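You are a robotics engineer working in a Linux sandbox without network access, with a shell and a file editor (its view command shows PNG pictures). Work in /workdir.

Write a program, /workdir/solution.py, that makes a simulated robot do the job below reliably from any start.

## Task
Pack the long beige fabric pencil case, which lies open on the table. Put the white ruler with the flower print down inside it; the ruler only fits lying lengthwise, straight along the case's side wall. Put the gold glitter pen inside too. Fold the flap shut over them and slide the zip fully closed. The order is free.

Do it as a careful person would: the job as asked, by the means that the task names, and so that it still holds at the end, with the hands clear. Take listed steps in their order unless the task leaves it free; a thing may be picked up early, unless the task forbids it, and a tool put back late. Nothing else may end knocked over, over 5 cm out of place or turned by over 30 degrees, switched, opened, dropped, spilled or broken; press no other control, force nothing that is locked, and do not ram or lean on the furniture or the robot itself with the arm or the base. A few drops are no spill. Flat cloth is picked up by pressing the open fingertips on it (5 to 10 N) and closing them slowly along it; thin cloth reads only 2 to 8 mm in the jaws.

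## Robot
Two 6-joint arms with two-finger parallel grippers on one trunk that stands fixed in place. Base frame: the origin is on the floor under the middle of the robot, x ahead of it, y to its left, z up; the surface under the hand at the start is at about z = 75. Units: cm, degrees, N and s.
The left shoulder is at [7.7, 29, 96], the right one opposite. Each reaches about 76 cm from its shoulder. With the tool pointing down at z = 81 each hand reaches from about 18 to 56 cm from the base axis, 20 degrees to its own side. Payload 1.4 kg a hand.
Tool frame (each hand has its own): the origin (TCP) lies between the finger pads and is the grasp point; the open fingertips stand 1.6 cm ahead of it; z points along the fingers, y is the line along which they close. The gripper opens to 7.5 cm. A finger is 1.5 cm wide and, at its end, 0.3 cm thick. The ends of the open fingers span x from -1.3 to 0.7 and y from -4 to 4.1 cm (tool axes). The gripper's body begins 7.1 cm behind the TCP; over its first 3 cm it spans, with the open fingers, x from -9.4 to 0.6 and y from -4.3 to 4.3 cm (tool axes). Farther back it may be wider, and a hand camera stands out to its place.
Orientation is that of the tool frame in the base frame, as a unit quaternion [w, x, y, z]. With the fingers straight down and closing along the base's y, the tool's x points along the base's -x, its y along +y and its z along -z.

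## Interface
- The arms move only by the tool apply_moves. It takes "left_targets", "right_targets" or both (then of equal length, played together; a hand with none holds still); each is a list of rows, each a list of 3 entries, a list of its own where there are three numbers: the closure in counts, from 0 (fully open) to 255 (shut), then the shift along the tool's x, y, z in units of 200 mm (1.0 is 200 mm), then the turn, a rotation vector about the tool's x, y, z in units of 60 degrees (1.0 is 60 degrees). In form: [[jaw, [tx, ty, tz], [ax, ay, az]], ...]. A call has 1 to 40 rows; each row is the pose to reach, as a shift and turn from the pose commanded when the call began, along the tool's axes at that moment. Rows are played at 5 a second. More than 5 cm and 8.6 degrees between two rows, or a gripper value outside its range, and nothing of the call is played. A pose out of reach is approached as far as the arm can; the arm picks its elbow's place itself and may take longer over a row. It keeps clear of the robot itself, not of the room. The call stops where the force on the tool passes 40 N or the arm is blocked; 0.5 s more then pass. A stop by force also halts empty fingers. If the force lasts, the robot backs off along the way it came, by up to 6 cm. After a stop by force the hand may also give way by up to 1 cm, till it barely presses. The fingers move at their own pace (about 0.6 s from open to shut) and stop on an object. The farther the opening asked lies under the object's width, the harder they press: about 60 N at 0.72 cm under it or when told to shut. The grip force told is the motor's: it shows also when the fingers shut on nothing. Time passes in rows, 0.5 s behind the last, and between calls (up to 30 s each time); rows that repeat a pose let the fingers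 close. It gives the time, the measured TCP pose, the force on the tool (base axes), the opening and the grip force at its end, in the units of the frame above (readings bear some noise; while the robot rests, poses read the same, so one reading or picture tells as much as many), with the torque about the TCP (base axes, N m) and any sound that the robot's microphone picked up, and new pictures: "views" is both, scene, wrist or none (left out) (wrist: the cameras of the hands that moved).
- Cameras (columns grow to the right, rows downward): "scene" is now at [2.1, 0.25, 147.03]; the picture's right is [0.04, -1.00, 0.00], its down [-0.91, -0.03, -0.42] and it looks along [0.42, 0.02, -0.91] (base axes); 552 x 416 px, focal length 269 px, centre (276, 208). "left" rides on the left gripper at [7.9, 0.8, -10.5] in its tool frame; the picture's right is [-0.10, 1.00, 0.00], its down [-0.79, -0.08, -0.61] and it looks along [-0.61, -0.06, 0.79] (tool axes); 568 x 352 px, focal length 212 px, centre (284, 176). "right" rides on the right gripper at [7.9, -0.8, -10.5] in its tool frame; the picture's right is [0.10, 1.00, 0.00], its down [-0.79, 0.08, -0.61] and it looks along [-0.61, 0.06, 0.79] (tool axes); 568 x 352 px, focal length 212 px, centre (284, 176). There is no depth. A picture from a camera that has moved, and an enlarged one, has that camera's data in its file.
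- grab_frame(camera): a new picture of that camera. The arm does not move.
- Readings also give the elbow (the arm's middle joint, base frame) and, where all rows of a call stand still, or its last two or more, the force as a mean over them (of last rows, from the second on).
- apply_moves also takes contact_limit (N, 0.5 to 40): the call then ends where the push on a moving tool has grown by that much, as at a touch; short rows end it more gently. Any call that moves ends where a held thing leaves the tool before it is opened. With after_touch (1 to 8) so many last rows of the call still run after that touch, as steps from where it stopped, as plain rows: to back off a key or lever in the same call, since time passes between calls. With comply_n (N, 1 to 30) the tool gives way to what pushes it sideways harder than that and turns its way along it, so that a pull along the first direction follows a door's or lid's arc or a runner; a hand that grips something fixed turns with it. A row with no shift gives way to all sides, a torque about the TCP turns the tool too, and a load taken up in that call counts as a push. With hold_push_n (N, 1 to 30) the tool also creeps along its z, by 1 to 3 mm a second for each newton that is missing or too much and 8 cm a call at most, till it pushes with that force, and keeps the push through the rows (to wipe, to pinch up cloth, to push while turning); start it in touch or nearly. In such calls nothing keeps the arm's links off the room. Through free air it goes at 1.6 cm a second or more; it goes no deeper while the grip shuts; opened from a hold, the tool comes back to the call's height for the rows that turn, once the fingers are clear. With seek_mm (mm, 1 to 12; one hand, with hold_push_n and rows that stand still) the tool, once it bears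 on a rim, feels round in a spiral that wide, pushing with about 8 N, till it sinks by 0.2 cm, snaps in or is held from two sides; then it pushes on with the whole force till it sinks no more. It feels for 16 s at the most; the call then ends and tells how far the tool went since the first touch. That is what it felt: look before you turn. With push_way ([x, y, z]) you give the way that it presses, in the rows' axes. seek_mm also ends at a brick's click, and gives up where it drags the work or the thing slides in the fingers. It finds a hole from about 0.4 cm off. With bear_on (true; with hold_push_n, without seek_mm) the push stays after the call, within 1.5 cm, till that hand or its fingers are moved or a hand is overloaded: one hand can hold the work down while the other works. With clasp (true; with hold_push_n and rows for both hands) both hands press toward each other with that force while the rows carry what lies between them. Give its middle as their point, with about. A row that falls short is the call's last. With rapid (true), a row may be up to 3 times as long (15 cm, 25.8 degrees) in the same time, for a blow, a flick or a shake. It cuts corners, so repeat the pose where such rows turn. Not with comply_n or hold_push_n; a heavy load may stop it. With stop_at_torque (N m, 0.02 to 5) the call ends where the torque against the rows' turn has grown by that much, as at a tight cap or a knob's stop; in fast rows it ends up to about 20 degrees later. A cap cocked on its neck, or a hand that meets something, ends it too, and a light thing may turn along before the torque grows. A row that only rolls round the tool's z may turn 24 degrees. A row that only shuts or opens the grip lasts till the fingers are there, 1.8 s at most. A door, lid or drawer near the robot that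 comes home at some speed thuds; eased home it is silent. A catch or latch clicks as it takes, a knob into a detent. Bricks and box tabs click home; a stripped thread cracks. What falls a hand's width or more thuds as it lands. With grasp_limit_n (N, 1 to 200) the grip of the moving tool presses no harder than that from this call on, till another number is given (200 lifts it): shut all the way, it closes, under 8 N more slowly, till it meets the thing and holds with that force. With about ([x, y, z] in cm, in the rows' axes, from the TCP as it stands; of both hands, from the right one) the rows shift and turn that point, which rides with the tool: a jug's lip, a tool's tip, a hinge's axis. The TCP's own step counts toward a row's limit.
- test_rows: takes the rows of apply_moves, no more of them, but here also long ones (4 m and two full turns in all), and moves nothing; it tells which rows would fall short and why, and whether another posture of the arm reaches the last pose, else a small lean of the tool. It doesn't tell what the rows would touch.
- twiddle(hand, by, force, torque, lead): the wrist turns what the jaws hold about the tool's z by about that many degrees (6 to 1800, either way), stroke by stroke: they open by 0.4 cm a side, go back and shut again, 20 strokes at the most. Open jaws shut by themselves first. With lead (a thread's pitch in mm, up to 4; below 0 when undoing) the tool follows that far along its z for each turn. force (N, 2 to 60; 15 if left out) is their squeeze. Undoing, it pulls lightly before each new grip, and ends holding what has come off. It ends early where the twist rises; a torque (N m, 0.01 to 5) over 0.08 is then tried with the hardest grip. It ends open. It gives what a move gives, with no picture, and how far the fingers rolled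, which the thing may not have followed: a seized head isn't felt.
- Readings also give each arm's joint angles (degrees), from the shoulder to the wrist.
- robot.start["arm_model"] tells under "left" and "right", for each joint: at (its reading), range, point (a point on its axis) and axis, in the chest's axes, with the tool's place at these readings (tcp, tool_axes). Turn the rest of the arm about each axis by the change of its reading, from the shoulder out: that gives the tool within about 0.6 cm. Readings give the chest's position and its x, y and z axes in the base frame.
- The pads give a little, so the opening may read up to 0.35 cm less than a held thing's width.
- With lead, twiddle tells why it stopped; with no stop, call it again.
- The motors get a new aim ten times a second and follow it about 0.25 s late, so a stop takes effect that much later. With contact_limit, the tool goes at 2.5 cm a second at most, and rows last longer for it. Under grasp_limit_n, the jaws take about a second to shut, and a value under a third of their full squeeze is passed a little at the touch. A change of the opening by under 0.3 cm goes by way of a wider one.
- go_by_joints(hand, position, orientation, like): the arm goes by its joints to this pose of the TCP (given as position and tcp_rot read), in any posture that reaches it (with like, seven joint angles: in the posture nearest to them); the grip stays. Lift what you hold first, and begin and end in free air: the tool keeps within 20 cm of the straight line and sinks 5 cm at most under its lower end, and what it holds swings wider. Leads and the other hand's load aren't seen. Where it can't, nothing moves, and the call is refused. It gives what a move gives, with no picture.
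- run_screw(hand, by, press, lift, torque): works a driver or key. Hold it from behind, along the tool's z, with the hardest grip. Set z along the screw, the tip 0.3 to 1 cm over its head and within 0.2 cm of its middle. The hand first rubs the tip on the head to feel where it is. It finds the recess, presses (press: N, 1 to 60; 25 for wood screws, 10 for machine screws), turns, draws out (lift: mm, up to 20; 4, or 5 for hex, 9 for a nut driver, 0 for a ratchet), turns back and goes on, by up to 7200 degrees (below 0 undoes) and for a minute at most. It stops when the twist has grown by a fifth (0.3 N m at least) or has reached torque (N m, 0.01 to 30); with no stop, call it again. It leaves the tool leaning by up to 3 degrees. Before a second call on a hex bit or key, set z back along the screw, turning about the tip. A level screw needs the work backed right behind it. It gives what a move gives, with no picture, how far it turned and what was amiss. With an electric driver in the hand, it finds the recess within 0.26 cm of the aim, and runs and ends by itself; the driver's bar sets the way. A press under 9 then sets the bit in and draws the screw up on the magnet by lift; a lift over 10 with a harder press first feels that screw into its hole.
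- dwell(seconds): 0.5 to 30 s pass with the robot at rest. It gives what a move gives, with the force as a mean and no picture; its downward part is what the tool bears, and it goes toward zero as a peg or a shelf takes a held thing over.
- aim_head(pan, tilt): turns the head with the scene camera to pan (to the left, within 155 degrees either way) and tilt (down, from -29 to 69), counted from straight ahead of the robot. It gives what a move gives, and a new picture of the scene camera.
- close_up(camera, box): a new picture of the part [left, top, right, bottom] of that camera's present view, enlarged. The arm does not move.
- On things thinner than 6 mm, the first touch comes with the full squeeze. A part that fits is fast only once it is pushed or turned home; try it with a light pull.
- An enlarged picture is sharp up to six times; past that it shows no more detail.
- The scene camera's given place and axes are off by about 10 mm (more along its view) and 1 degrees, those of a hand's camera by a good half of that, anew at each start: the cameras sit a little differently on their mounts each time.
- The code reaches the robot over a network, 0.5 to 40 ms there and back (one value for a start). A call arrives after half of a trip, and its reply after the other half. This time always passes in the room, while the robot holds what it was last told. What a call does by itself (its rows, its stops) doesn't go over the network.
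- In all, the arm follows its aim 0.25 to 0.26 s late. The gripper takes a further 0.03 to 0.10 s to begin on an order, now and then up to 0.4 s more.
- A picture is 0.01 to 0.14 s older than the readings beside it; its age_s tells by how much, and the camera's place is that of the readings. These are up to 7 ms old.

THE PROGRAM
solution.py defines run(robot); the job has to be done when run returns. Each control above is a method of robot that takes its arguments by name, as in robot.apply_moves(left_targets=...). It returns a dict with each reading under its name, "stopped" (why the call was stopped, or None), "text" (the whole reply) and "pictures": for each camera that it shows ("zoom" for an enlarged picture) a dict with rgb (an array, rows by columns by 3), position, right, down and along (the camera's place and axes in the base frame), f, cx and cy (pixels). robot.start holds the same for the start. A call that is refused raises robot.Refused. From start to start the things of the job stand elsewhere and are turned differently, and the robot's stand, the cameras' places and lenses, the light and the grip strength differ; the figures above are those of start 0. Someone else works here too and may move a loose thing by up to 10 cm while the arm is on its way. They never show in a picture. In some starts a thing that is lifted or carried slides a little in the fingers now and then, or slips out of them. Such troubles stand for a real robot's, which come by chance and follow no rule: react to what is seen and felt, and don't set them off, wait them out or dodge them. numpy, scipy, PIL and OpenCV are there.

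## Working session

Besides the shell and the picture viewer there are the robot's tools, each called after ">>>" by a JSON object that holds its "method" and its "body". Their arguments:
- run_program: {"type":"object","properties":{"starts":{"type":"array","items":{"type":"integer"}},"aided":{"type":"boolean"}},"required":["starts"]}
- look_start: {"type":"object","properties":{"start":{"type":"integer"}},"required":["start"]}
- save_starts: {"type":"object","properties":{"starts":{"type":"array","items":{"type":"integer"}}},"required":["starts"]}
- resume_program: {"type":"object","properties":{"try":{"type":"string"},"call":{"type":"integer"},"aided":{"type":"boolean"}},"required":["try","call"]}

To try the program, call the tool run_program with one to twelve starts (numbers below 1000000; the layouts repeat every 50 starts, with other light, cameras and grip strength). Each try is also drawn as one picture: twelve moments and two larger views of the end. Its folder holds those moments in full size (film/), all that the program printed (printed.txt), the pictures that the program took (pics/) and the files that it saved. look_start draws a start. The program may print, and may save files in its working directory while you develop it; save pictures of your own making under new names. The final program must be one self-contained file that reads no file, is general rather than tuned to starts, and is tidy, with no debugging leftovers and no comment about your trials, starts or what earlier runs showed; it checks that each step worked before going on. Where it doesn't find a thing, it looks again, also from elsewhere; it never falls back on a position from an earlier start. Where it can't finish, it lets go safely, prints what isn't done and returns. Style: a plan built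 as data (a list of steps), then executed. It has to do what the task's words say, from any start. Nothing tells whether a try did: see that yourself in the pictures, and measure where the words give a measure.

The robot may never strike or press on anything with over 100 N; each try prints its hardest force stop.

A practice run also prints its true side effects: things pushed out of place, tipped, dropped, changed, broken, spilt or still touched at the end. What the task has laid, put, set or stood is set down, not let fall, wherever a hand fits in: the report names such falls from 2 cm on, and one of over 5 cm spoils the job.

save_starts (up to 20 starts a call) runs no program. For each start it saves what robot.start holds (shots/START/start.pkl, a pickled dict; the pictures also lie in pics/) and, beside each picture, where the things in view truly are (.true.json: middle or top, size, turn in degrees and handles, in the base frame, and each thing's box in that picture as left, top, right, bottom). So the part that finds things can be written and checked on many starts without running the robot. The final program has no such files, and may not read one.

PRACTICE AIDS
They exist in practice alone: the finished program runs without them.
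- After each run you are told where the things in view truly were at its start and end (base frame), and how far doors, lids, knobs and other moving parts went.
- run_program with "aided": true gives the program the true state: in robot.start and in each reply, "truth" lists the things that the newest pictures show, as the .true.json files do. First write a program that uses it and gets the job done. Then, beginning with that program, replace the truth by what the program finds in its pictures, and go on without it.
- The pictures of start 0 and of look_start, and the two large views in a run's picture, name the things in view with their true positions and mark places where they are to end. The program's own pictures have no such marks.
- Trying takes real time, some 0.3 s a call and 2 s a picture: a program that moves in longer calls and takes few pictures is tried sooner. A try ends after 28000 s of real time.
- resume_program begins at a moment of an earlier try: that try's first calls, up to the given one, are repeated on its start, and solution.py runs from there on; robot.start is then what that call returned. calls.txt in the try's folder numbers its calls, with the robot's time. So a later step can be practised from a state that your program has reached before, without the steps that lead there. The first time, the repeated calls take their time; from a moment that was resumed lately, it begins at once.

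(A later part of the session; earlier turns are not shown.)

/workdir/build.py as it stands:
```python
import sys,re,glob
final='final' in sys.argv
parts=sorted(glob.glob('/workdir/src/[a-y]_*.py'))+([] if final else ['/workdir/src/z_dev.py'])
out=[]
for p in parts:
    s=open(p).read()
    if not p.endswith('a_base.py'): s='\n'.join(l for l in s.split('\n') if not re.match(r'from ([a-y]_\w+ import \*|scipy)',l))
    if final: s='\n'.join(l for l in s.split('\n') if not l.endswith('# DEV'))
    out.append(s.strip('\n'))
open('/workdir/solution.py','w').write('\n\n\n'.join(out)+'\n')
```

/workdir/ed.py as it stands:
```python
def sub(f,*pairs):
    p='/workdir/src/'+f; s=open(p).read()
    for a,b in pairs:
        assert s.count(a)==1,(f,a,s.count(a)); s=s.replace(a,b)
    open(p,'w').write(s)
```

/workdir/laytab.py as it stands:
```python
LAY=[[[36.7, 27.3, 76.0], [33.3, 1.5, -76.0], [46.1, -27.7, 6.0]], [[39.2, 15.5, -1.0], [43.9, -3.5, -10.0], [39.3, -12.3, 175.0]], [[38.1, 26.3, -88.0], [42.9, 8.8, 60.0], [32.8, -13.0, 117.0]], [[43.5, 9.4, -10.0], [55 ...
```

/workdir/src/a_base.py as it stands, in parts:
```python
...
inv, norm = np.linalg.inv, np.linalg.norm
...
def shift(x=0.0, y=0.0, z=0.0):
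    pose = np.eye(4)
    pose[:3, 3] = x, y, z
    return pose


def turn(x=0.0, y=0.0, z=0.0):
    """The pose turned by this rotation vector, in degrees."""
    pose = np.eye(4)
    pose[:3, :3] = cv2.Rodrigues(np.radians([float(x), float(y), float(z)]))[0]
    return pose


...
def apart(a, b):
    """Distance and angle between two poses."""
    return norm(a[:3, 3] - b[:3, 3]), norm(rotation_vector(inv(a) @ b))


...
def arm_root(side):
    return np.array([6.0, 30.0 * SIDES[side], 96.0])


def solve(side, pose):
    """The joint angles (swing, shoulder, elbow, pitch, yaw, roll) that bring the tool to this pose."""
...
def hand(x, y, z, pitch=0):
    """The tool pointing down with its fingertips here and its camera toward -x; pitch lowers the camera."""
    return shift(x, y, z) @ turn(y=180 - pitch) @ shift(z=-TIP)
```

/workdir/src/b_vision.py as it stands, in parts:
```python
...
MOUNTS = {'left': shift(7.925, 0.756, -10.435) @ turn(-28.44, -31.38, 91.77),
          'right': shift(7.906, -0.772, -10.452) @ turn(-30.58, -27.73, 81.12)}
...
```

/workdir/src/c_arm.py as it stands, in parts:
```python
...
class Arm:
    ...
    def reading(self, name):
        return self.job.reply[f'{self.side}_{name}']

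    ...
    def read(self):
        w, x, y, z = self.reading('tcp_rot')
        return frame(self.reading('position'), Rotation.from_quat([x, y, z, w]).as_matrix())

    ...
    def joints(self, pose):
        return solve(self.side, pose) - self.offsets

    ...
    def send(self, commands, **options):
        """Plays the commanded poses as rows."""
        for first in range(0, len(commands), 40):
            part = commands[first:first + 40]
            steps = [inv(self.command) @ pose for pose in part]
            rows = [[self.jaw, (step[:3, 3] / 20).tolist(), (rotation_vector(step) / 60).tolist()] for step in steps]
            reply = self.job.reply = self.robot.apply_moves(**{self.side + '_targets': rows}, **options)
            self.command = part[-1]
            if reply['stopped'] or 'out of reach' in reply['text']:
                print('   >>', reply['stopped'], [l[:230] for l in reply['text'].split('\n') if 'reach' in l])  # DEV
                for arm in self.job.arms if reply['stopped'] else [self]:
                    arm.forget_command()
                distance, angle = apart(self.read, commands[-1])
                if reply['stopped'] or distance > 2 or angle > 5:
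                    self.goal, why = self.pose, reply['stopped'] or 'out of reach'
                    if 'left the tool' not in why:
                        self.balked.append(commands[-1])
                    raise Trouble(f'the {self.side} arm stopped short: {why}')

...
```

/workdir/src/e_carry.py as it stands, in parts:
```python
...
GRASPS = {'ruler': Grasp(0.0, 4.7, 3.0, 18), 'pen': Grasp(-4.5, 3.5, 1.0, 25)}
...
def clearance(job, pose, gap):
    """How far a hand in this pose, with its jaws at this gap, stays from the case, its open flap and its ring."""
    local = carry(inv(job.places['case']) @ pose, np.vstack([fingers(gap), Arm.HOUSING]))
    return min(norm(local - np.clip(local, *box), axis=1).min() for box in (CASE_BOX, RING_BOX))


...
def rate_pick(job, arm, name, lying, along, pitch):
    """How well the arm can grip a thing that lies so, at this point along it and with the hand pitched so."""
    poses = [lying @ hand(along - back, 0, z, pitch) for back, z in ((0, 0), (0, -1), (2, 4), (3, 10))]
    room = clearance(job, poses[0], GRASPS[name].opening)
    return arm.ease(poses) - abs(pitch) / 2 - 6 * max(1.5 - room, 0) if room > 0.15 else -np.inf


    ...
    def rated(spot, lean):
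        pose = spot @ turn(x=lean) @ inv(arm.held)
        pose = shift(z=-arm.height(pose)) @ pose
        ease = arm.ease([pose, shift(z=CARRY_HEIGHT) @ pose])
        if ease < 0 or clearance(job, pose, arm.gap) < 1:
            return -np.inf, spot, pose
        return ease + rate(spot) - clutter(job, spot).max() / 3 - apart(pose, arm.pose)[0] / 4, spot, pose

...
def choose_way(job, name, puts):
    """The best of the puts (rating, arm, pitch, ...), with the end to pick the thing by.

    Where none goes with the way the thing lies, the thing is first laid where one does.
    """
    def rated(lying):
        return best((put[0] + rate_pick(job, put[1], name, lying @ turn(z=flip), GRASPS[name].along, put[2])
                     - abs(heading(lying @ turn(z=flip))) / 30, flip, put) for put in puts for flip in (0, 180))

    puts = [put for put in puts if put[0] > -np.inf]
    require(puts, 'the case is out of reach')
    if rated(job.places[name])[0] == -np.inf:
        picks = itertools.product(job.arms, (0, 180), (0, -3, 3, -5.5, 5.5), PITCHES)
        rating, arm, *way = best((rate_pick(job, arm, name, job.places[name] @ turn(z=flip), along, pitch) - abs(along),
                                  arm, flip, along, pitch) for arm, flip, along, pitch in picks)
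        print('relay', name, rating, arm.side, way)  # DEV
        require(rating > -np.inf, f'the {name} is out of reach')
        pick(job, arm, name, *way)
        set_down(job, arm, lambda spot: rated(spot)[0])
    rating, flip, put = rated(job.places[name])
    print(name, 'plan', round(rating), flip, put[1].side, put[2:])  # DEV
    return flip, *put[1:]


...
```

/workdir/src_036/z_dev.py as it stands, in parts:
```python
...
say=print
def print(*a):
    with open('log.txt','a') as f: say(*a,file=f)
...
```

```bash
cd /workdir && sed -n '/^pen plan/,$p' runs/043_start670/log.txt | grep -v "^survey" | cut -c1-330 | head -50; awk '$2>172 && $2<192' runs/043_start670/calls.txt; ls runs/043_start670/*.jpg | tr '\n' ' '; grep -A8 "taken" runs/043_start536/log.txt | cut -c1-230 | head -12
```

```text
pen plan 19 180 left (20, -10, 180)
  sight pen l q 0.95 change [ 1.51 -1.1  -0.13] [0.   0.32 0.64] err [ 0.53 -0.03  0.18]
hover (3.5, 2) 24.4 23.2
  sight pen l q 0.95 change [ 0.74  0.15 -0.24] [-0.    0.28  0.04] err [-0.21 -0.18  0.42]
   >> stopped in row 2 (left hand): the force on the tool passed its limit at 40 N (the readings are from after the stop); the commanded pose is now the measured one []
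Trying to put the pen into the case: the left arm stopped short: stopped in row 2 (left hand): the force on the tool passed its limit at 40 N (the readings are from after the stop); the commanded pose is now the measured one
    pen at [ 42.3 -17.8  75.6] in case [-24.4   23.56   0.6 ] z[0.  1.2] yaw 43 tilt 0
pen plan -4 180 left (20, -10, 180)
  sight pen l q 0.93 change [ 1.6  -1.07 -0.06] [-0.    0.17  0.48] err [ 0.5  -0.05  0.11]
hover (3.5, 2) 23.8 22.9
  sight pen l q 0.94 change [ 0.44  0.15 -0.19] [0.   0.37 0.29] err [ 0.05 -0.2   0.3 ]
  [218s] gripped l gap 0.94 miss [ 0.15 -0.2   0.92] | pen in case [-24.32  23.5    0.6 ] z[0.  1.3] yaw 44 tilt 0 err(tool) [0.23 0.05 0.18] | case [-1.09 -0.48  0.  ] 0 t0 flap 110.0
aside 0.0
  [220s] lifted l gap 0.94 miss [-0.24  0.93 -0.28] | pen in case [-23.05  23.22   6.6 ] z[6.  7.3] yaw 43 tilt 1 err(tool) [0.39 0.1  0.3 ] | case [-1.09 -0.48  0.  ] 0 t0 flap 110.0
  sight case l q 0.96 change [ 0.05 -0.2  -0.06] [ 0.01 -0.02  0.99] err [-1.14 -0.26  0.06]
  [225s] over l gap 0.94 miss [-0.01 -0.03  0.05] | pen in case [ 0.99 -1.55  6.6 ] z[4.5 8.7] yaw -1 tilt 16 err(tool) [-0.78  0.35 -0.2 ] | case [-1.14 -0.26  0.06] -1 t0 flap 110.0
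  [227s] in l gap 0.94 miss [-0.01 -0.14  0.14] | pen in case [-0.8  -1.15  3.9 ] z[1.9 6. ] yaw -1 tilt 15 err(tool) [-0.87  0.42 -0.12] | case [-1.14 -0.26  0.06] -1 t0 flap 110.0
  [228s] in l gap 0.94 miss [ 0.04 -0.13  0.15] | pen in case [-0.77 -0.93  2.9 ] z[0.9 4.9] yaw -1 tilt 15 err(tool) [-0.82  0.36 -0.18] | case [-1.14 -0.26  0.06] -1 t0 flap 110.0
  [234s] let go l gap 0.54 miss [-0.11 -0.21 -0.15] | pen in case [-0.59 -1.54  0.9 ] z[0.1 1.7] yaw 0 tilt 45 RULER tilt 180 | case [-1.14 -0.26  0.06] -1 t0 flap 110.0
station 19.997795908732932 left [lean 0 -0 cam -0]
  sight case l q 0.96 change [ 0.01 -0.01  0.17] [ 0.13 -0.71 -0.12] err [-1.13 -0.25 -0.1 ]
  [251s] squeezed l gap 4.72 miss [-0.09  0.16 -0.34] | case [-1.13 -0.39 -0.11] 0 t0 flap 39.8 zip 16.0
  sight case l q 0.99 change [ 0.3  -0.39  0.16] [ 0.04 -0.27  0.88] err [-1.42  0.02 -0.26]
  [266s] pressed [ 0.11 -0.68  3.17] F [-3.6, 1.5, 9.6] l gap 0.00 miss [0. 0. 0.] | case [-1.43  0.02 -0.27] -1 t0 flap -0.0 zip 16.0
  sight case l q 1.00 change [-0.28  0.12 -0.03] [ 0.04 -0.06 -0.15] err [-1.14 -0.1  -0.23]
flap True True True
  sight case l q 0.98 change [-0.27  0.27 -0.24] [-0.08 -0.14 -0.03] err [-0.87 -0.38  0.01]
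  slider -7.20 true -7.45 sign 0.084 2.853
   expected [-7.45]
stretch -7.2 0.5 hold 7.6 room 2.3 left 11 [lean 10 -0 cam -0] holder -3 [lean -0 56 cam -180]
  sight case r q 1.00 change [0.19 0.03 0.01] [ 0.01 -0.13 -0.41] err [-1.05 -0.41  0.  ]
   >> stopped in row 8 (right hand): the arm was blocked (hand on something outside); the commanded pose is now the measured one []
Trying to close the zip: the right arm stopped short: stopped in row 8 (right hand): the arm was blocked (hand on something outside); the commanded pose is now the measured one
  sight case l q 0.98 change [-0.04  0.01 -0.08] [-0.06 -0.09  1.09] err [-1.02 -0.27  0.08]
  slider -7.25 true -7.45 sign 0.077 2.806
   expected [-7.45]
stretch -7.3 0.5 hold 7.6 room 3.2 right -8 [lean 0 24 cam -0] holder 15 [lean 15 -29 cam 21]
  sight case l q 0.91 change [ 0.39 -0.1  -0.01] [-0.07 -0.27  0.09] err [-1.4  -0.17  0.09]
  [340s] held [ 7.94 -0.24  3.51] F [-3.7, -0.5, 13.8] l gap 0.03 miss [0. 0. 0.] | case [-1.41 -0.17  0.09] -1 t0 flap -0.0 zip 16.0
  sight case r q 0.97 change [0.19 0.07 0.02] [ 0.09 -0.11 -0.23] err [-1.52 -0.17  0.07]
  [358s] pinched [-7.26 -0.27  4.56] from 4.27 r gap 0.01 miss [0.2  0.18 0.57] | case [-1.52 -0.32  0.07] 0 t0 flap -0.0 zip 15.92
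      holder [ 7.84 -0.26  3.49] F [-3.2  0.3 13.9] drawer F [1.2 0.7 0.4]
Trying to close the zip: the fingers missed the slider
  sight case l q 0.98 change [-0.07  0.02 -0.1 ] [-0.06 -0.15  1.07] err [-0.92 -0.21  0.1 ]
  slider -7.20 true -7.37 sign 0.070 2.499
   expected [-7.45]
  sight case l q 0.99 change [ 0.01 -0.18 -0.02] [ 0.03 -0.02  0.15] err [-0.94 -0.03  0.12]
  slider -7.20 true -7.37 sign 0.107 3.139
   expected [-7.45]
stretch -7.2 0.5 hold 7.6 room 3.2 right -12 [lean 0 24 cam -0] holder 15 [lean 15 -29 cam 21]
112 173.5 s apply_moves
113 173.5 s grab_frame
114 174.0 s test_rows
115 175.3 s apply_moves
116 176.0 s apply_moves
117 177.0 s apply_moves
118 177.7 s apply_moves
119 177.7 s grab_frame
120 178.2 s test_rows
121 181.1 s apply_moves
122 182.0 s apply_moves
123 182.7 s apply_moves
124 183.5 s apply_moves
125 184.2 s apply_moves
126 185.0 s apply_moves
127 185.1 s test_rows
128 186.1 s dwell
129 187.4 s apply_moves
130 189.1 s apply_moves
131 189.9 s apply_moves
runs/043_start670/v00_ruler.jpg runs/043_start670/v01_ruler.jpg runs/043_start670/v02_ruler.jpg runs/043_start670/v03_ruler.jpg runs/043_start670/v04_load.jpg runs/043_start670/v05_load.jpg runs/043_start670/v06_case.jpg runs/043_start670/v07_pen.jpg runs/043_start670/v08_pen.jpg runs/043_start670/v09_pen.jpg runs/043_start670/v10_pen.jpg runs/043_start670/v11_case.jpg runs/043_start670/v12_case.jpg runs/043_start670/v13_case.jpg runs/043_start670/v14_case.jpg runs/043_start670/v15_case.jpg runs/043_start670/v17_case.jpg runs/043_start670/v18_case.jpg runs/043_start670/v20_case.jpg runs/043_start670/v21_case.jpg runs/043_start670/v22_case.jpg runs/043_start670/v24_case.jpg runs/043_start670/v26_case.jpg runs/043_start670/v27_case.jpg runs/043_start670/v28_case.jpg runs/043_start670/v30_case.jpg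 runs/043_start670/v32_case.jpg runs/043_start670/v33_case.jpg runs/043_start670/v34_case.jpg runs/043_start670/v36_case.jpg runs/043_start670/v37_case.jpg runs/043_start670/v38_case.jpg   [115s] taken r gap 0.13 miss [0.02 0.18 0.12] | ruler in case [ 11.16 -18.04   8.7 ] z[7.7 9.8] yaw 23 tilt 34 err(tool) [ 0.09 -0.88 -1.69] | case [ 0.74  1.77 -0.  ] -0 t0 flap 110.0 zip 16.0
  load r q 1.00 change [-0.1  -0.12 -0.07] [-0.02 -0.07 -0.19] err [-0.94 -1.24 -0.81]
  sight case r q 0.96 change [-0.03 -0.42  0.21] [0.27 0.07 0.49] err [ 0.79  2.18 -0.22]
  [127s] over r gap 0.13 miss [-0.02 -0.14 -0.24] | ruler in case [-0.1  -2.01  7.7 ] z[ 5.1 10.3] yaw 33 tilt 102 err(tool) [ 1.22 -1.72 -0.57] | case [ 0.79  2.18 -0.21] -1 t0 flap 110.0 zip 16.0
  [130s] in r gap 0.13 miss [ 0.05 -0.07  0.22] | ruler in case [ 0.2  -1.89  5.3 ] z[3.5 7. ] yaw -8 tilt 100 err(tool) [ 0.47 -1.4  -0.92] | case [ 0.99  2.18 -0.21] -1 t0 flap 110.0 zip 16.0
  [131s] in r gap 0.13 miss [0.26 0.1  0.81] | ruler in case [ 0.06 -1.2   3.  ] z[1.2 4.8] yaw -10 tilt 101 err(tool) [ 1.25 -1.77 -0.47] | case [ 1.09  2.19 -0.21] -1 t0 flap 110.0 zip 16.0
Trying to put the ruler into the case: the ruler does not go in
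    ruler at [51.4  5.1 78. ] in case [ 0.06 -1.2   3.  ] z[1.2 4.8] yaw -10 tilt 101
    pen at [44.9 -9.1 75.6] in case [ 5.81 13.32  0.6 ] z[0.  1.2] yaw -68 tilt 0
--
  [189s] taken l gap 0.11 miss [ 0.15 -0.23  0.22] | ruler in case [ 9.15 29.92  8.9 ] z[7.9 9.9] yaw -17 tilt 32 err(tool) [ 1.93 -0.96  0.79] | case [ 0.75  1.71 -0.  ] -0 t0 flap 110.0 zip 16.0
  load l q 1.00 change [-0.25 -0.16 -0.45] [ 0.02  1.21 -0.14] err [-1.43 -1.15  1.31]
```

```bash
cd /workdir && python - <<'E'
from ed import sub
sub('c_arm.py',('''            self.command = part[-1]
''','''            self.command = part[-1]
            dev_send(self, reply, len(part))  # DEV
'''))
open('src/z_dev.py','a').write('''
def dev_send(arm,reply,n):
    with open('sends.txt','a') as f:
        q=solve(arm.side,arm.command)
        say(f"{reply['t']:.1f} {arm.side[0]} n{n} cmd {q.round(1)} lag {(q-arm.angles).round(1)} off {np.round(apart(arm.command,arm.read),1)} z {arm.read[2,3]:.2f} F {arm.reading('ft_force')} J {arm.reading('joint angles')}",file=f)
        if reply['stopped'] and 'left the tool' not in reply['stopped']: say(reply['text'],file=f)
''')
E
python build.py; grep -h "gripped.*pen in" runs/04[0-3]*/log.txt | awk -F'miss' '{print $2}' | cut -d'|' -f1 | tr -d '[]' | awk '{print $3}' | sort -n | tail -8 | tr '\n' ' '; grep "gripped.*pen in" runs/04*[27]0/log.txt | cut -c1-110
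```

```text
0.7 0.7 0.71 0.72 0.92 1.3 2.34 2.39 runs/040_start370/log.txt:  [185s] gripped l gap 0.94 miss [-0.12 -0.17  2.34] | pen in case [-21.62  24.71   
runs/041_start420/log.txt:  [314s] gripped l gap 0.96 miss [ 0.29 -0.41  2.39] | pen in case [-0.79 25.01  0.6
runs/041_start470/log.txt:  [266s] gripped r gap 0.97 miss [ 0.04 -0.11  0.67] | pen in case [-12.91  32.82   
runs/042_start520/log.txt:  [203s] gripped r gap 0.96 miss [-0.03 -0.22  0.67] | pen in case [-25.83  30.05   
runs/042_start520/log.txt:  [238s] gripped l gap 0.97 miss [ 0.15 -0.26  0.69] | pen in case [-17.99  17.72   
runs/042_start570/log.txt:  [187s] gripped r gap 0.97 miss [ 0.04 -0.23  0.65] | pen in case [-24.81  23.84   
runs/042_start570/log.txt:  [223s] gripped l gap 0.97 miss [ 0.14 -0.38  0.7 ] | pen in case [-15.55  21.38   
runs/042_start570/log.txt:  [258s] gripped l gap 0.99 miss [-0.04 -0.04  0.67] | pen in case [-14.09  22.07   
runs/043_start620/log.txt:  [254s] gripped l gap 0.93 miss [ 0.27 -0.28  1.3 ] | pen in case [-24.53  24.25   
runs/043_start670/log.txt:  [218s] gripped l gap 0.94 miss [ 0.15 -0.2   0.92] | pen in case [-24.32  23.5    
```

>>> {"method": "run_program", "body": {"starts": [670,420], "aided": true}}

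```text
start 670: the program ran to its end; ended at 379 s after 273 calls; force stops 0; side effects: none; picture: runs/044_start670/film.png
truly, at the start (base frame, cm): floral ruler middle [48.3, 28.2, 75.1], turned 105.0 degrees; pencil case top [47.6, 15.6, 75.3], turned 125.0 degrees; glitter pen middle [42.3, -17.8, 75.6], turned -12.0 degrees; pencil case flap middle [50.2, 17.4, 78.9], turned to 110.0 degrees (shut 0.0, open 110.0); key ring middle [41.5, 24.8, 76.9], turned to -0.2 degrees (shut -5.0, open 110.0); pencil case middle [47.6, 15.6, 77.0], turned 125.0 degrees; rubber stamp middle [60.0, 49.0, 78.9], turned -90.0 degrees; zebra bookmark middle [63.3, -12.2, 76.5], turned -90.0 degrees; bird bookmark middle [65.2, -6.6, 76.5], turned -90.0 degrees
truly, at the end (base frame, cm): pencil case top [47.3, 16.2, 75.3], turned 126.0 degrees; pencil case flap middle [48.3, 16.9, 78.7], turned to 0.2 degrees (shut 0.0, open 110.0); pencil case zip middle [42.2, 22.9, 79.5], slid to 0.0 (shut 0.0, open 16.0); key ring middle [41.0, 25.3, 76.8], turned to -1.3 degrees (shut -5.0, open 110.0); rubber stamp middle [60.0, 49.0, 78.9], turned -90.0 degrees; stapler arm middle [60.5, 63.8, 79.1], turned to -0.0 degrees (shut 0.0, open 9.0)
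truly, parts that move: pencil case flap turns from 0 (shut) to 110 (open) degrees: 110 at the start, -0 to 110 on the way, 0.2 at the end; key ring turns from -5 (shut) to 110 (open) degrees: -0.2 at the start, -1.3 to 2.6 on the way, -1.3 at the end; pencil case zip slides from 0 (shut) to 160 (open) mm: 160 at the start, -0 to 160 on the way, 0 at the end; pen button slides from 0 (shut) to 4 (open) mm: -0 at the start, -0 to -0 on the way, -0 at the end; letter scale tare button slides from 0 (shut) to 2 (open) mm: -0 at the start, -0 to -0 on the way, -0 at the end; stapler arm turns from 0 (shut) to 9 (open) degrees: -0 at the start, -0 to -0 on the way, -0 at the end

start 420: the program ran to its end; ended at 432 s after 327 calls; force stops 0; side effects: none; picture: runs/044_start420/film.png
truly, at the start (base frame, cm): floral ruler middle [48.3, 28.2, 75.1], turned 105.0 degrees; pencil case top [47.6, 15.6, 75.3], turned 125.0 degrees; glitter pen middle [42.3, -17.8, 75.6], turned -12.0 degrees; pencil case flap middle [50.2, 17.4, 78.9], turned to 110.0 degrees (shut 0.0, open 110.0); key ring middle [41.5, 24.8, 76.9], turned to -0.2 degrees (shut -5.0, open 110.0); pencil case middle [47.6, 15.6, 77.0], turned 125.0 degrees; rubber stamp middle [60.0, 49.0, 78.9], turned -90.0 degrees; zebra bookmark middle [63.3, -12.2, 76.5], turned -90.0 degrees; bird bookmark middle [65.2, -6.6, 76.5], turned -90.0 degrees
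truly, at the end (base frame, cm): pencil case top [47.4, 16.2, 75.3], turned 125.0 degrees; pencil case flap middle [48.4, 16.9, 78.7], turned to 0.2 degrees (shut 0.0, open 110.0); pencil case zip middle [42.5, 23.0, 79.5], slid to 0.0 (shut 0.0, open 16.0); key ring middle [41.2, 25.5, 77.0], turned to 4.1 degrees (shut -5.0, open 110.0); rubber stamp middle [60.0, 49.0, 78.9], turned -90.0 degrees; stapler arm middle [60.5, 63.8, 79.1], turned to -0.0 degrees (shut 0.0, open 9.0)
truly, parts that move: pencil case flap turns from 0 (shut) to 110 (open) degrees: 110 at the start, -0 to 110 on the way, 0.2 at the end; key ring turns from -5 (shut) to 110 (open) degrees: -0.2 at the start, -0.2 to 9 on the way, 4.1 at the end; pencil case zip slides from 0 (shut) to 160 (open) mm: 160 at the start, -0 to 160 on the way, 0 at the end; pen button slides from 0 (shut) to 4 (open) mm: -0 at the start, -0 to -0 on the way, -0 at the end; letter scale tare button slides from 0 (shut) to 2 (open) mm: -0 at the start, -0 to -0 on the way, -0 at the end; stapler arm turns from 0 (shut) to 9 (open) degrees: -0 at the start, -0 to -0 on the way, -0 at the end
[167] pack_pen: the pen is not where it was
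```

```bash
cd /workdir && for d in runs/044_start670 runs/044_start420; do grep -E "^pen plan|gripped.*pen in|^stretch|held " $d/log.txt | cut -c1-130; done; t=$(grep "gripped.*pen in" runs/044_start670/log.txt | head -1 | sed 's/.*\[\([0-9]*\)s\].*/\1/'); awk -v t=$t '$1>t-14 && $1<t+4' runs/044_start670/sends.txt | cut -c1-220
```

```text
   >> stopped in row 3 (right hand): the held thing left the tool; the commanded pose is now the measured one []
pen plan 19 180 left (20, -10, 180)
  [177s] gripped l gap 0.96 miss [-0.04 -0.18  0.92] | pen in case [-24.52  23.39   0.6 ] z[0.  1.3] yaw 43 tilt 0 err(tool) [ 0.1
stretch -7.3 0.5 hold 7.6 room 2.3 left 12 [lean 10 -0 cam -0] holder -3 [lean -0 56 cam -180]
  [264s] held [7.64 0.   3.37] F [-0.9, -2.0, 10.7] r gap 0.02 miss [0. 0. 0.] | case [-1.24 -0.48 -0.09] 0 t0 flap -0.0 zip 16.0
stretch 0.9 9.0 hold -7.6 room 2.2 left 20 [lean 0 -0 cam -0] holder 3 [lean -34 45 cam 25]
  [326s] held [-7.14  0.08  3.35] F [-1.3, -1.2, 13.2] r gap 0.02 miss [0. 0. 0.] | case [-1.49 -0.3   0.04] -1 t0 flap -0.0 zip 7
pen plan 18 180 left (20, -10, 180)
  [198s] gripped r gap 0.98 miss [ 0.06 -0.12  0.68] | pen in case [-26.83  32.82   0.6 ] z[0.  1.2] yaw 44 tilt 0 err(tool) [-1. 
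pen plan 27 0 left (0, 10, 180)
  [235s] gripped l gap 0.95 miss [ 0.05 -0.15  0.64] | pen in case [-15.36  21.13   0.6 ] z[0.  1.3] yaw 24 tilt 0 err(tool) [-0.7
stretch -7.3 0.5 hold 7.6 room 2.3 left 12 [lean 10 -0 cam -0] holder -3 [lean -0 56 cam -180]
  [316s] held [ 7.32 -0.01  3.43] F [-1.6, -3.0, 12.2] r gap 0.00 miss [0. 0. 0.] | case [-1.14 -0.33 -0.1 ] -1 t0 flap -0.0 zip 1
stretch 0.9 9.0 hold -7.6 room 2.2 left 20 [lean 0 -0 cam -0] holder 3 [lean -34 45 cam 25]
  [383s] held [-7.12  0.12  3.34] F [-3.6, -2.6, 13.5] r gap 0.00 miss [0. 0. 0.] | case [-1.34 -0.41  0.01] -0 t0 flap -0.0 zip 7
164.7 l n4 cmd [-59.3  68.   38.9  57.   14.1  49.6] lag [ 0.3  1.3 -1.5  0.5 -0.1 -0.1] off [0.5 0.3] z 80.76 F [-7.1, 10.8, 0.0] J [59.5, 66.8, 0.0, 40.2, 56.6, 104.2, 49.7]
165.4 l n1 cmd [-59.3  68.5  38.4  57.7  14.1  50.3] lag [ 0.2  0.8 -0.4  0.3 -0.2  0.3] off [0.7 0.9] z 80.70 F [-1.3, 0.1, 1.2] J [59.5, 67.5, 0.0, 39.1, 57.2, 104.2, 49.9]
166.1 l n1 cmd [-59.3  67.6  39.6  57.1  14.1  50.3] lag [ 0.2  0.1  0.5 -0.5 -0.   0.3] off [0.4 0.5] z 80.77 F [-4.2, 6.4, -0.2] J [59.5, 67.4, 0.0, 39.1, 57.6, 104.2, 49.9]
166.8 l n1 cmd [-59.3  67.6  39.8  56.7  14.3  50.3] lag [ 0.2  0.   0.5 -0.4  0.1  0.2] off [0.3 0.4] z 80.56 F [-0.7, 1.9, -0.6] J [59.5, 67.5, 0.0, 39.4, 57.0, 104.2, 50.0]
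169.9 l n3 cmd [-59.3  67.6  39.8  56.7  14.3  50.3] lag [ 0.2 -0.3  0.6 -0.6  0.1 -0.1] off [0.2 0.3] z 80.27 F [0.9, -2.1, -0.2] J [59.4, 67.8, 0.0, 39.4, 57.1, 104.1, 50.3]
171.0 l n2 cmd [-57.2  82.3  16.1  65.7  13.5  48. ] lag [ 0.2  4.3 -7.   4.3 -0.1 -0. ] off [1.  1.6] z 78.54 F [-0.5, -0.2, 0.6] J [57.4, 77.9, 0.0, 23.2, 61.3, 103.6, 48.0]
171.8 l n1 cmd [-57.3  82.8  15.6  66.2  14.   48.7] lag [ 0.2  1.9 -3.   1.7  0.2  0.3] off [0.5 0.8] z 77.80 F [-2.8, 4.6, 0.9] J [57.4, 81.0, 0.0, 18.4, 64.5, 103.7, 48.3]
172.5 l n1 cmd [-57.3  83.1  15.1  66.7  14.1  48.5] lag [ 0.1  2.7 -5.1  3.2  0.4  0.3] off [0.3 0.9] z 77.53 F [3.3, -5.4, 1.5] J [57.3, 80.5, 0.0, 20.1, 63.5, 103.7, 48.3]
173.3 l n1 cmd [-57.3  83.6  14.6  67.2  14.2  48.6] lag [ 0.1  3.8 -6.9  3.9  0.2  0.2] off [0.5 0.9] z 77.54 F [4.0, -6.3, 0.4] J [57.4, 79.3, 0.0, 22.5, 62.6, 103.9, 48.4]
174.7 l n4 cmd [-57.3  81.7  21.8  61.6  13.8  48.4] lag [ 0.1 -2.   8.  -5.5 -0.1  0.2] off [1.8 0.6] z 77.42 F [-0.2, 2.4, 5.0] J [57.4, 82.1, 0.0, 17.2, 65.2, 103.8, 48.2]
177.0 l n3 cmd [-57.3  81.7  21.8  61.6  13.8  48.4] lag [ 0.1  0.8  2.1 -1.   0.5  0.1] off [1.9 1.9] z 77.39 F [-3.0, 4.0, 4.1] J [57.4, 80.6, 0.0, 20.3, 62.2, 103.4, 48.3]
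178.9 l n7 cmd [-57.3  75.7  16.9  72.2  14.1  48.4] lag [ 0.1 -1.  -0.3  0.3  0.2  0. ] off [1.1 1. ] z 82.15 F [1.6, -2.3, -2.3] J [57.5, 76.2, 0.0, 18.0, 71.5, 103.8, 48.4]
```

```bash
cd /workdir && cat > t48.py <<'E'
import numpy as np, solution as S, sys, itertools
from laytab import LAY
np.set_printoptions(precision=1,suppress=True,linewidth=170)
class A(S.Arm):
    def __init__(s,side): s.side=side; s.offsets=np.zeros(6); s.mount=S.MOUNTS[side]; s.balked=[]
class J:
    def other(s,a): return s.arms[1-s.arms.index(a)]
class Done(Exception): pass
def pick(job,arm,name,flip,along,pitch):
    lying=job.places[name]@S.turn(z=flip); raise Done(f"{arm.side[0]} p{pitch} a{along} elbow {arm.joints(lying@S.hand(along,0,0,pitch))[2]:.0f}")
S.pick=pick
S.take_ruler=lambda job,giver,flip,pitch,tp: pick(job,giver,'ruler',flip,0,pitch)
out=[]
S.print=lambda *a: out.append(' '.join(str(x) for x in a[:3]))
for k,(r,c,p) in enumerate(LAY):
    j=J(); j.arms=[A('left'),A('right')]; j.loose=['case','ruler','pen']
    j.places={n:S.shift(t[0],t[1],75)@S.turn(z=t[2]) for n,t in (('ruler',r),('case',c),('pen',p))}
    s=str(k)
    for f in (S.pack_ruler,S.pack_pen):
        out.clear()
        try: f(j)
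        except (Done,S.Trouble) as e: s+=f" | {out[0][:18]:18} {str(e):26}"
    print(s)
E
python t48.py | tee t48_before.txt
```

```text
0 | ruler plan 37      l p0 a0 elbow 122          | pen plan 37        r p0 a-4.5 elbow 98       
1 | ruler plan 38      l p0 a0 elbow 97           | pen plan 39        r p0 a-4.5 elbow 106      
2 | ruler plan 35      l p0 a0 elbow 118          | pen plan 27        l p0 a-4.5 elbow 52       
3 | ruler plan 40      l p0 a0 elbow 71           | pen plan 38        r p0 a-4.5 elbow 69       
4 | ruler plan 22      l p-10 a0 elbow 115        | pen plan 30        r p10 a-4.5 elbow 133     
5 | ruler plan 30      l p0 a0 elbow 123          | pen plan 27        l p10 a-4.5 elbow 65      
6 | ruler plan 37      l p0 a0 elbow 110          | pen plan 39        r p0 a-4.5 elbow 98       
7 | ruler plan 34      l p0 a0 elbow 74           | pen plan 35        r p0 a-4.5 elbow 106      
8 | ruler plan 38      l p0 a0 elbow 69           | pen plan 34        r p0 a-4.5 elbow 136      
9 | ruler plan 26      r p0 a0 elbow 60           | pen plan 11        r p20 a-4.5 elbow 124     
10 | ruler plan 35      l p0 a0 elbow 121          | relay pen 14.5     r p0 a5.5 elbow 121       
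11 | ruler plan 34      l p0 a0 elbow 59           | pen plan 22        r p10 a-4.5 elbow 129     
12 | ruler plan 39      l p0 a0 elbow 103          | pen plan 37        l p0 a-4.5 elbow 92       
13 | ruler plan 33      l p0 a0 elbow 96           | pen plan 38        r p0 a-4.5 elbow 116      
14 | ruler plan 38      l p0 a0 elbow 114          | pen plan 29        l p20 a-4.5 elbow 63      
15 | ruler plan 35      l p0 a0 elbow 112          | pen plan 22        r p10 a-4.5 elbow 111     
16 | ruler plan 9       l p-10 a0 elbow 128        | pen plan 40        r p0 a-4.5 elbow 93       
17 | ruler plan 36      l p0 a0 elbow 102          | pen plan 28        r p0 a-4.5 elbow 114      
18 | ruler plan 40      l p0 a0 elbow 108          | pen plan 37        r p0 a-4.5 elbow 89       
19 | ruler plan 32      l p0 a0 elbow 123          | pen plan 28        r p0 a-4.5 elbow 125      
20 | relay ruler 20.0   l p0 a0 elbow 73           | pen plan 17        l p30 a-4.5 elbow 54      
21 | ruler plan 37      l p0 a0 elbow 126          | pen plan 37        r p0 a-4.5 elbow 96       
22 | ruler plan 36      l p0 a0 elbow 106          | pen plan 34        r p10 a-4.5 elbow 94      
23 | ruler plan 38      l p0 a0 elbow 103          | pen plan 20        r p20 a-4.5 elbow 82      
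24 | ruler plan 37      l p0 a0 elbow 77           | pen plan 26        r p20 a-4.5 elbow 111     
25 | ruler plan 24      l p0 a0 elbow 101          | pen plan 38        r p0 a-4.5 elbow 99       
26 | ruler plan 36      l p0 a0 elbow 112          | pen plan 37        l p0 a-4.5 elbow 84       
27 | ruler plan 38      l p0 a0 elbow 103          | pen plan 17        r p10 a-4.5 elbow 95      
28 | ruler plan 28      l p0 a0 elbow 76           | pen plan 30        l p10 a-4.5 elbow 61      
29 | ruler plan 37      l p0 a0 elbow 92           | pen plan 19        l p20 a-4.5 elbow 47      
30 | ruler plan 26      l p0 a0 elbow 74           | pen plan 33        l p10 a-4.5 elbow 57      
31 | ruler plan 31      l p0 a0 elbow 104          | pen plan 38        r p0 a-4.5 elbow 116      
32 | ruler plan 35      l p0 a0 elbow 101          | relay pen 18.99737 r p0 a0 elbow 113         
33 | ruler plan 33      l p0 a0 elbow 85           | pen plan 15        r p20 a-4.5 elbow 65      
34 | ruler plan -5      l p0 a0 elbow 117          | pen plan 23        r p10 a-4.5 elbow 120     
35 | ruler plan 38      l p0 a0 elbow 116          | pen plan 31        r p10 a-4.5 elbow 110     
36 | ruler plan 29      l p0 a0 elbow 104          | pen plan 30        l p10 a-4.5 elbow 48      
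37 | ruler plan 26      l p20 a0 elbow 55          | pen plan 30        r p20 a-4.5 elbow 124     
38 | ruler plan 25      l p-10 a0 elbow 113        | pen plan 25        l p0 a-4.5 elbow 69       
39 | ruler plan 37      l p0 a0 elbow 108          | pen plan 25        r p0 a-4.5 elbow 90       
40 | ruler plan 23      l p0 a0 elbow 97           | pen plan 32        r p0 a-4.5 elbow 95       
41 | ruler plan 38      l p0 a0 elbow 111          | pen plan 28        r p20 a-4.5 elbow 114     
42 | ruler plan 24      l p0 a0 elbow 84           | pen plan 32        r p0 a-4.5 elbow 104      
43 | ruler plan 38      l p0 a0 elbow 103          | pen plan 37        r p0 a-4.5 elbow 116      
44 | ruler plan 38      l p0 a0 elbow 132          | pen plan 28        l p20 a-4.5 elbow 68      
45 | ruler plan 34      l p0 a0 elbow 91           | pen plan 31        r p0 a-4.5 elbow 118      
46 | ruler plan 34      l p0 a0 elbow 111          | pen plan 37        l p0 a-4.5 elbow 61       
47 | ruler plan 28      l p-10 a0 elbow 67         | pen plan 28        r p20 a-4.5 elbow 76      
48 | ruler plan 38      l p0 a0 elbow 71           | pen plan 38        r p0 a-4.5 elbow 97       
49 | ruler plan 37      l p0 a0 elbow 96           | pen plan 36        r p0 a-4.5 elbow 121      
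```

```bash
cd /workdir && python - <<'E'
from ed import sub
sub('e_carry.py',
('''    """How well the arm can grip a thing that lies so, at this point along it and with the hand pitched so."""
''','''    """How well the arm can grip a thing that lies so, or 2 cm farther off, at this point along it, with this pitch."""
'''),
('''    room = clearance(job, poses[0], GRASPS[name].opening)
    return arm.ease(poses) - abs(pitch) / 2 - 6 * max(1.5 - room, 0) if room > 0.15 else -np.inf
''','''    outward = poses[0][:3, 3] - arm_root(arm.side)
    ease = min(arm.ease(poses), max(arm.ease([shift(*2 * outward / norm(outward)) @ poses[0]]), -40))
    room = clearance(job, poses[0], GRASPS[name].opening)
    return ease - abs(pitch) / 2 - 6 * max(1.5 - room, 0) if room > 0.15 else -np.inf
'''),
('''    Where none goes with the way the thing lies''','''    Where none goes well with the way the thing lies'''),
('''    if rated(job.places[name])[0] == -np.inf:
''','''    if rated(job.places[name])[0] < -15:
'''))
E
python build.py; python t48.py > t48_after.txt; diff t48_before.txt t48_after.txt | grep '^[<>]'
```

```text
< 2 | ruler plan 35      l p0 a0 elbow 118          | pen plan 27        l p0 a-4.5 elbow 52       
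> 2 | ruler plan 35      l p0 a0 elbow 118          | pen plan 26        l p10 a-4.5 elbow 75      
< 20 | relay ruler 20.0   l p0 a0 elbow 73           | pen plan 17        l p30 a-4.5 elbow 54      
> 20 | relay ruler 20.0   l p0 a0 elbow 73           | pen plan 12        l p30 a-4.5 elbow 54      
< 29 | ruler plan 37      l p0 a0 elbow 92           | pen plan 19        l p20 a-4.5 elbow 47      
< 30 | ruler plan 26      l p0 a0 elbow 74           | pen plan 33        l p10 a-4.5 elbow 57      
> 29 | ruler plan 37      l p0 a0 elbow 92           | pen plan 18        l p30 a-4.5 elbow 68      
> 30 | ruler plan 26      l p0 a0 elbow 74           | pen plan 28        l p20 a-4.5 elbow 78      
< 36 | ruler plan 29      l p0 a0 elbow 104          | pen plan 30        l p10 a-4.5 elbow 48      
< 37 | ruler plan 26      l p20 a0 elbow 55          | pen plan 30        r p20 a-4.5 elbow 124     
> 36 | ruler plan 29      l p0 a0 elbow 104          | pen plan 28        l p20 a-4.5 elbow 71      
> 37 | ruler plan 23      l p30 a0 elbow 66          | pen plan 30        r p20 a-4.5 elbow 124     
< 46 | ruler plan 34      l p0 a0 elbow 111          | pen plan 37        l p0 a-4.5 elbow 61       
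> 46 | ruler plan 34      l p0 a0 elbow 111          | pen plan 36        l p0 a-4.5 elbow 61       
```

```bash
cd /workdir && awk '($1>260 && $1<265) || ($1>322&&$1<327)' runs/044_start670/sends.txt | cut -c1-200;  awk '($1>312 && $1<317)' runs/044_start420/sends.txt | cut -c1-200
```

```text
260.4 r n4 cmd [ 65.2  63.2  75.6 -10.6 -25.4  71.1] lag [ 0.1  1.1 -0.1 -0.3  0.3  0.1] off [1.  0.8] z 80.55 F [-0.5, 2.2, -0.1] J [65.1, 62.2, 0.0, 75.6, -10.2, 115.7, -71.0]
261.1 r n1 cmd [ 65.4  63.5  75.  -10.8 -25.4  70.6] lag [ 0.2  0.8  0.1 -0.7  0.2 -0. ] off [0.8 0.4] z 80.41 F [-4.4, -9.1, 3.8] J [65.3, 62.7, 0.0, 74.9, -10.3, 115.6, -70.7]
261.9 r n1 cmd [ 65.4  63.7  75.7 -11.  -25.5  70.8] lag [ 0.1  0.9  0.6  0.2  0.1 -0. ] off [1.5 1.7] z 80.40 F [0.9, 1.8, 2.2] J [65.4, 62.8, 0.0, 75.2, -11.2, 115.7, -70.7]
264.0 r n8 cmd [ 65.6  68.   78.4  -3.5 -21.9  68.7] lag [ 0.1  4.9  2.6  8.6  3.3 -2.1] off [10.6 15.8] z 79.93 F [-0.9, -2.0, 10.7] J [65.5, 63.1, 0.0, 75.7, -12.0, 115.3, -70.7]
322.1 r n4 cmd [ 29.8  60.6  77.8  -0.6  28.4 -77. ] lag [ 0.2  1.2 -0.1 -0.2 -0.5 -0.2] off [1.2 1.1] z 80.32 F [-2.5, -2.1, 3.1] J [29.6, 59.3, 0.0, 78.0, -0.5, 61.3, 76.8]
323.0 r n1 cmd [ 29.8  61.   77.   -1.   28.4 -77. ] lag [ 0.2  0.9 -0.3  0.3 -0.3  0.1] off [0.9 0.9] z 80.18 F [-8.8, -5.1, 3.5] J [29.6, 60.1, 0.0, 77.3, -1.3, 61.3, 77.0]
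323.7 r n1 cmd [ 29.8  61.2  77.8  -0.7  28.4 -76.5] lag [ 0.1  1.1  0.4  0.6 -0.3  0.5] off [1.7 2. ] z 80.16 F [-3.3, -3.5, 3.2] J [29.7, 60.1, 0.0, 77.4, -1.5, 61.3, 77.0]
325.8 r n8 cmd [ 29.9  65.8  80.5   6.1  23.1 -74.8] lag [ 0.2  5.5  2.7  8.  -5.5  2. ] off [10.7 16.3] z 79.68 F [-1.3, -1.2, 13.2] J [29.7, 60.4, 0.0, 77.9, -2.0, 61.5, 76.8]
313.0 r n4 cmd [ 65.2  63.8  74.6 -10.6 -25.8  70.2] lag [-0.   1.1 -0.1 -0.5  0.1 -0.1] off [0.9 0.4] z 80.46 F [-1.4, -3.4, 1.6] J [65.2, 62.7, 0.0, 74.7, -10.2, 115.9, -70.3]
313.7 r n1 cmd [ 65.2  64.2  74.1 -10.9 -25.6  70.2] lag [-0.   1.   0.1 -0.7  0.4  0.1] off [0.9 0.6] z 80.39 F [-3.8, -7.5, 2.5] J [65.2, 63.2, 0.0, 74.2, -10.3, 115.9, -70.2]
315.9 r n8 cmd [ 65.2  68.6  77.2  -2.5 -22.3  68. ] lag [-0.1  5.1  2.6  8.4  3.2 -2.1] off [10.7 15.7] z 79.95 F [-1.6, -3.0, 12.2] J [65.3, 63.5, 0.0, 74.5, -10.7, 115.5, -70.1]
```

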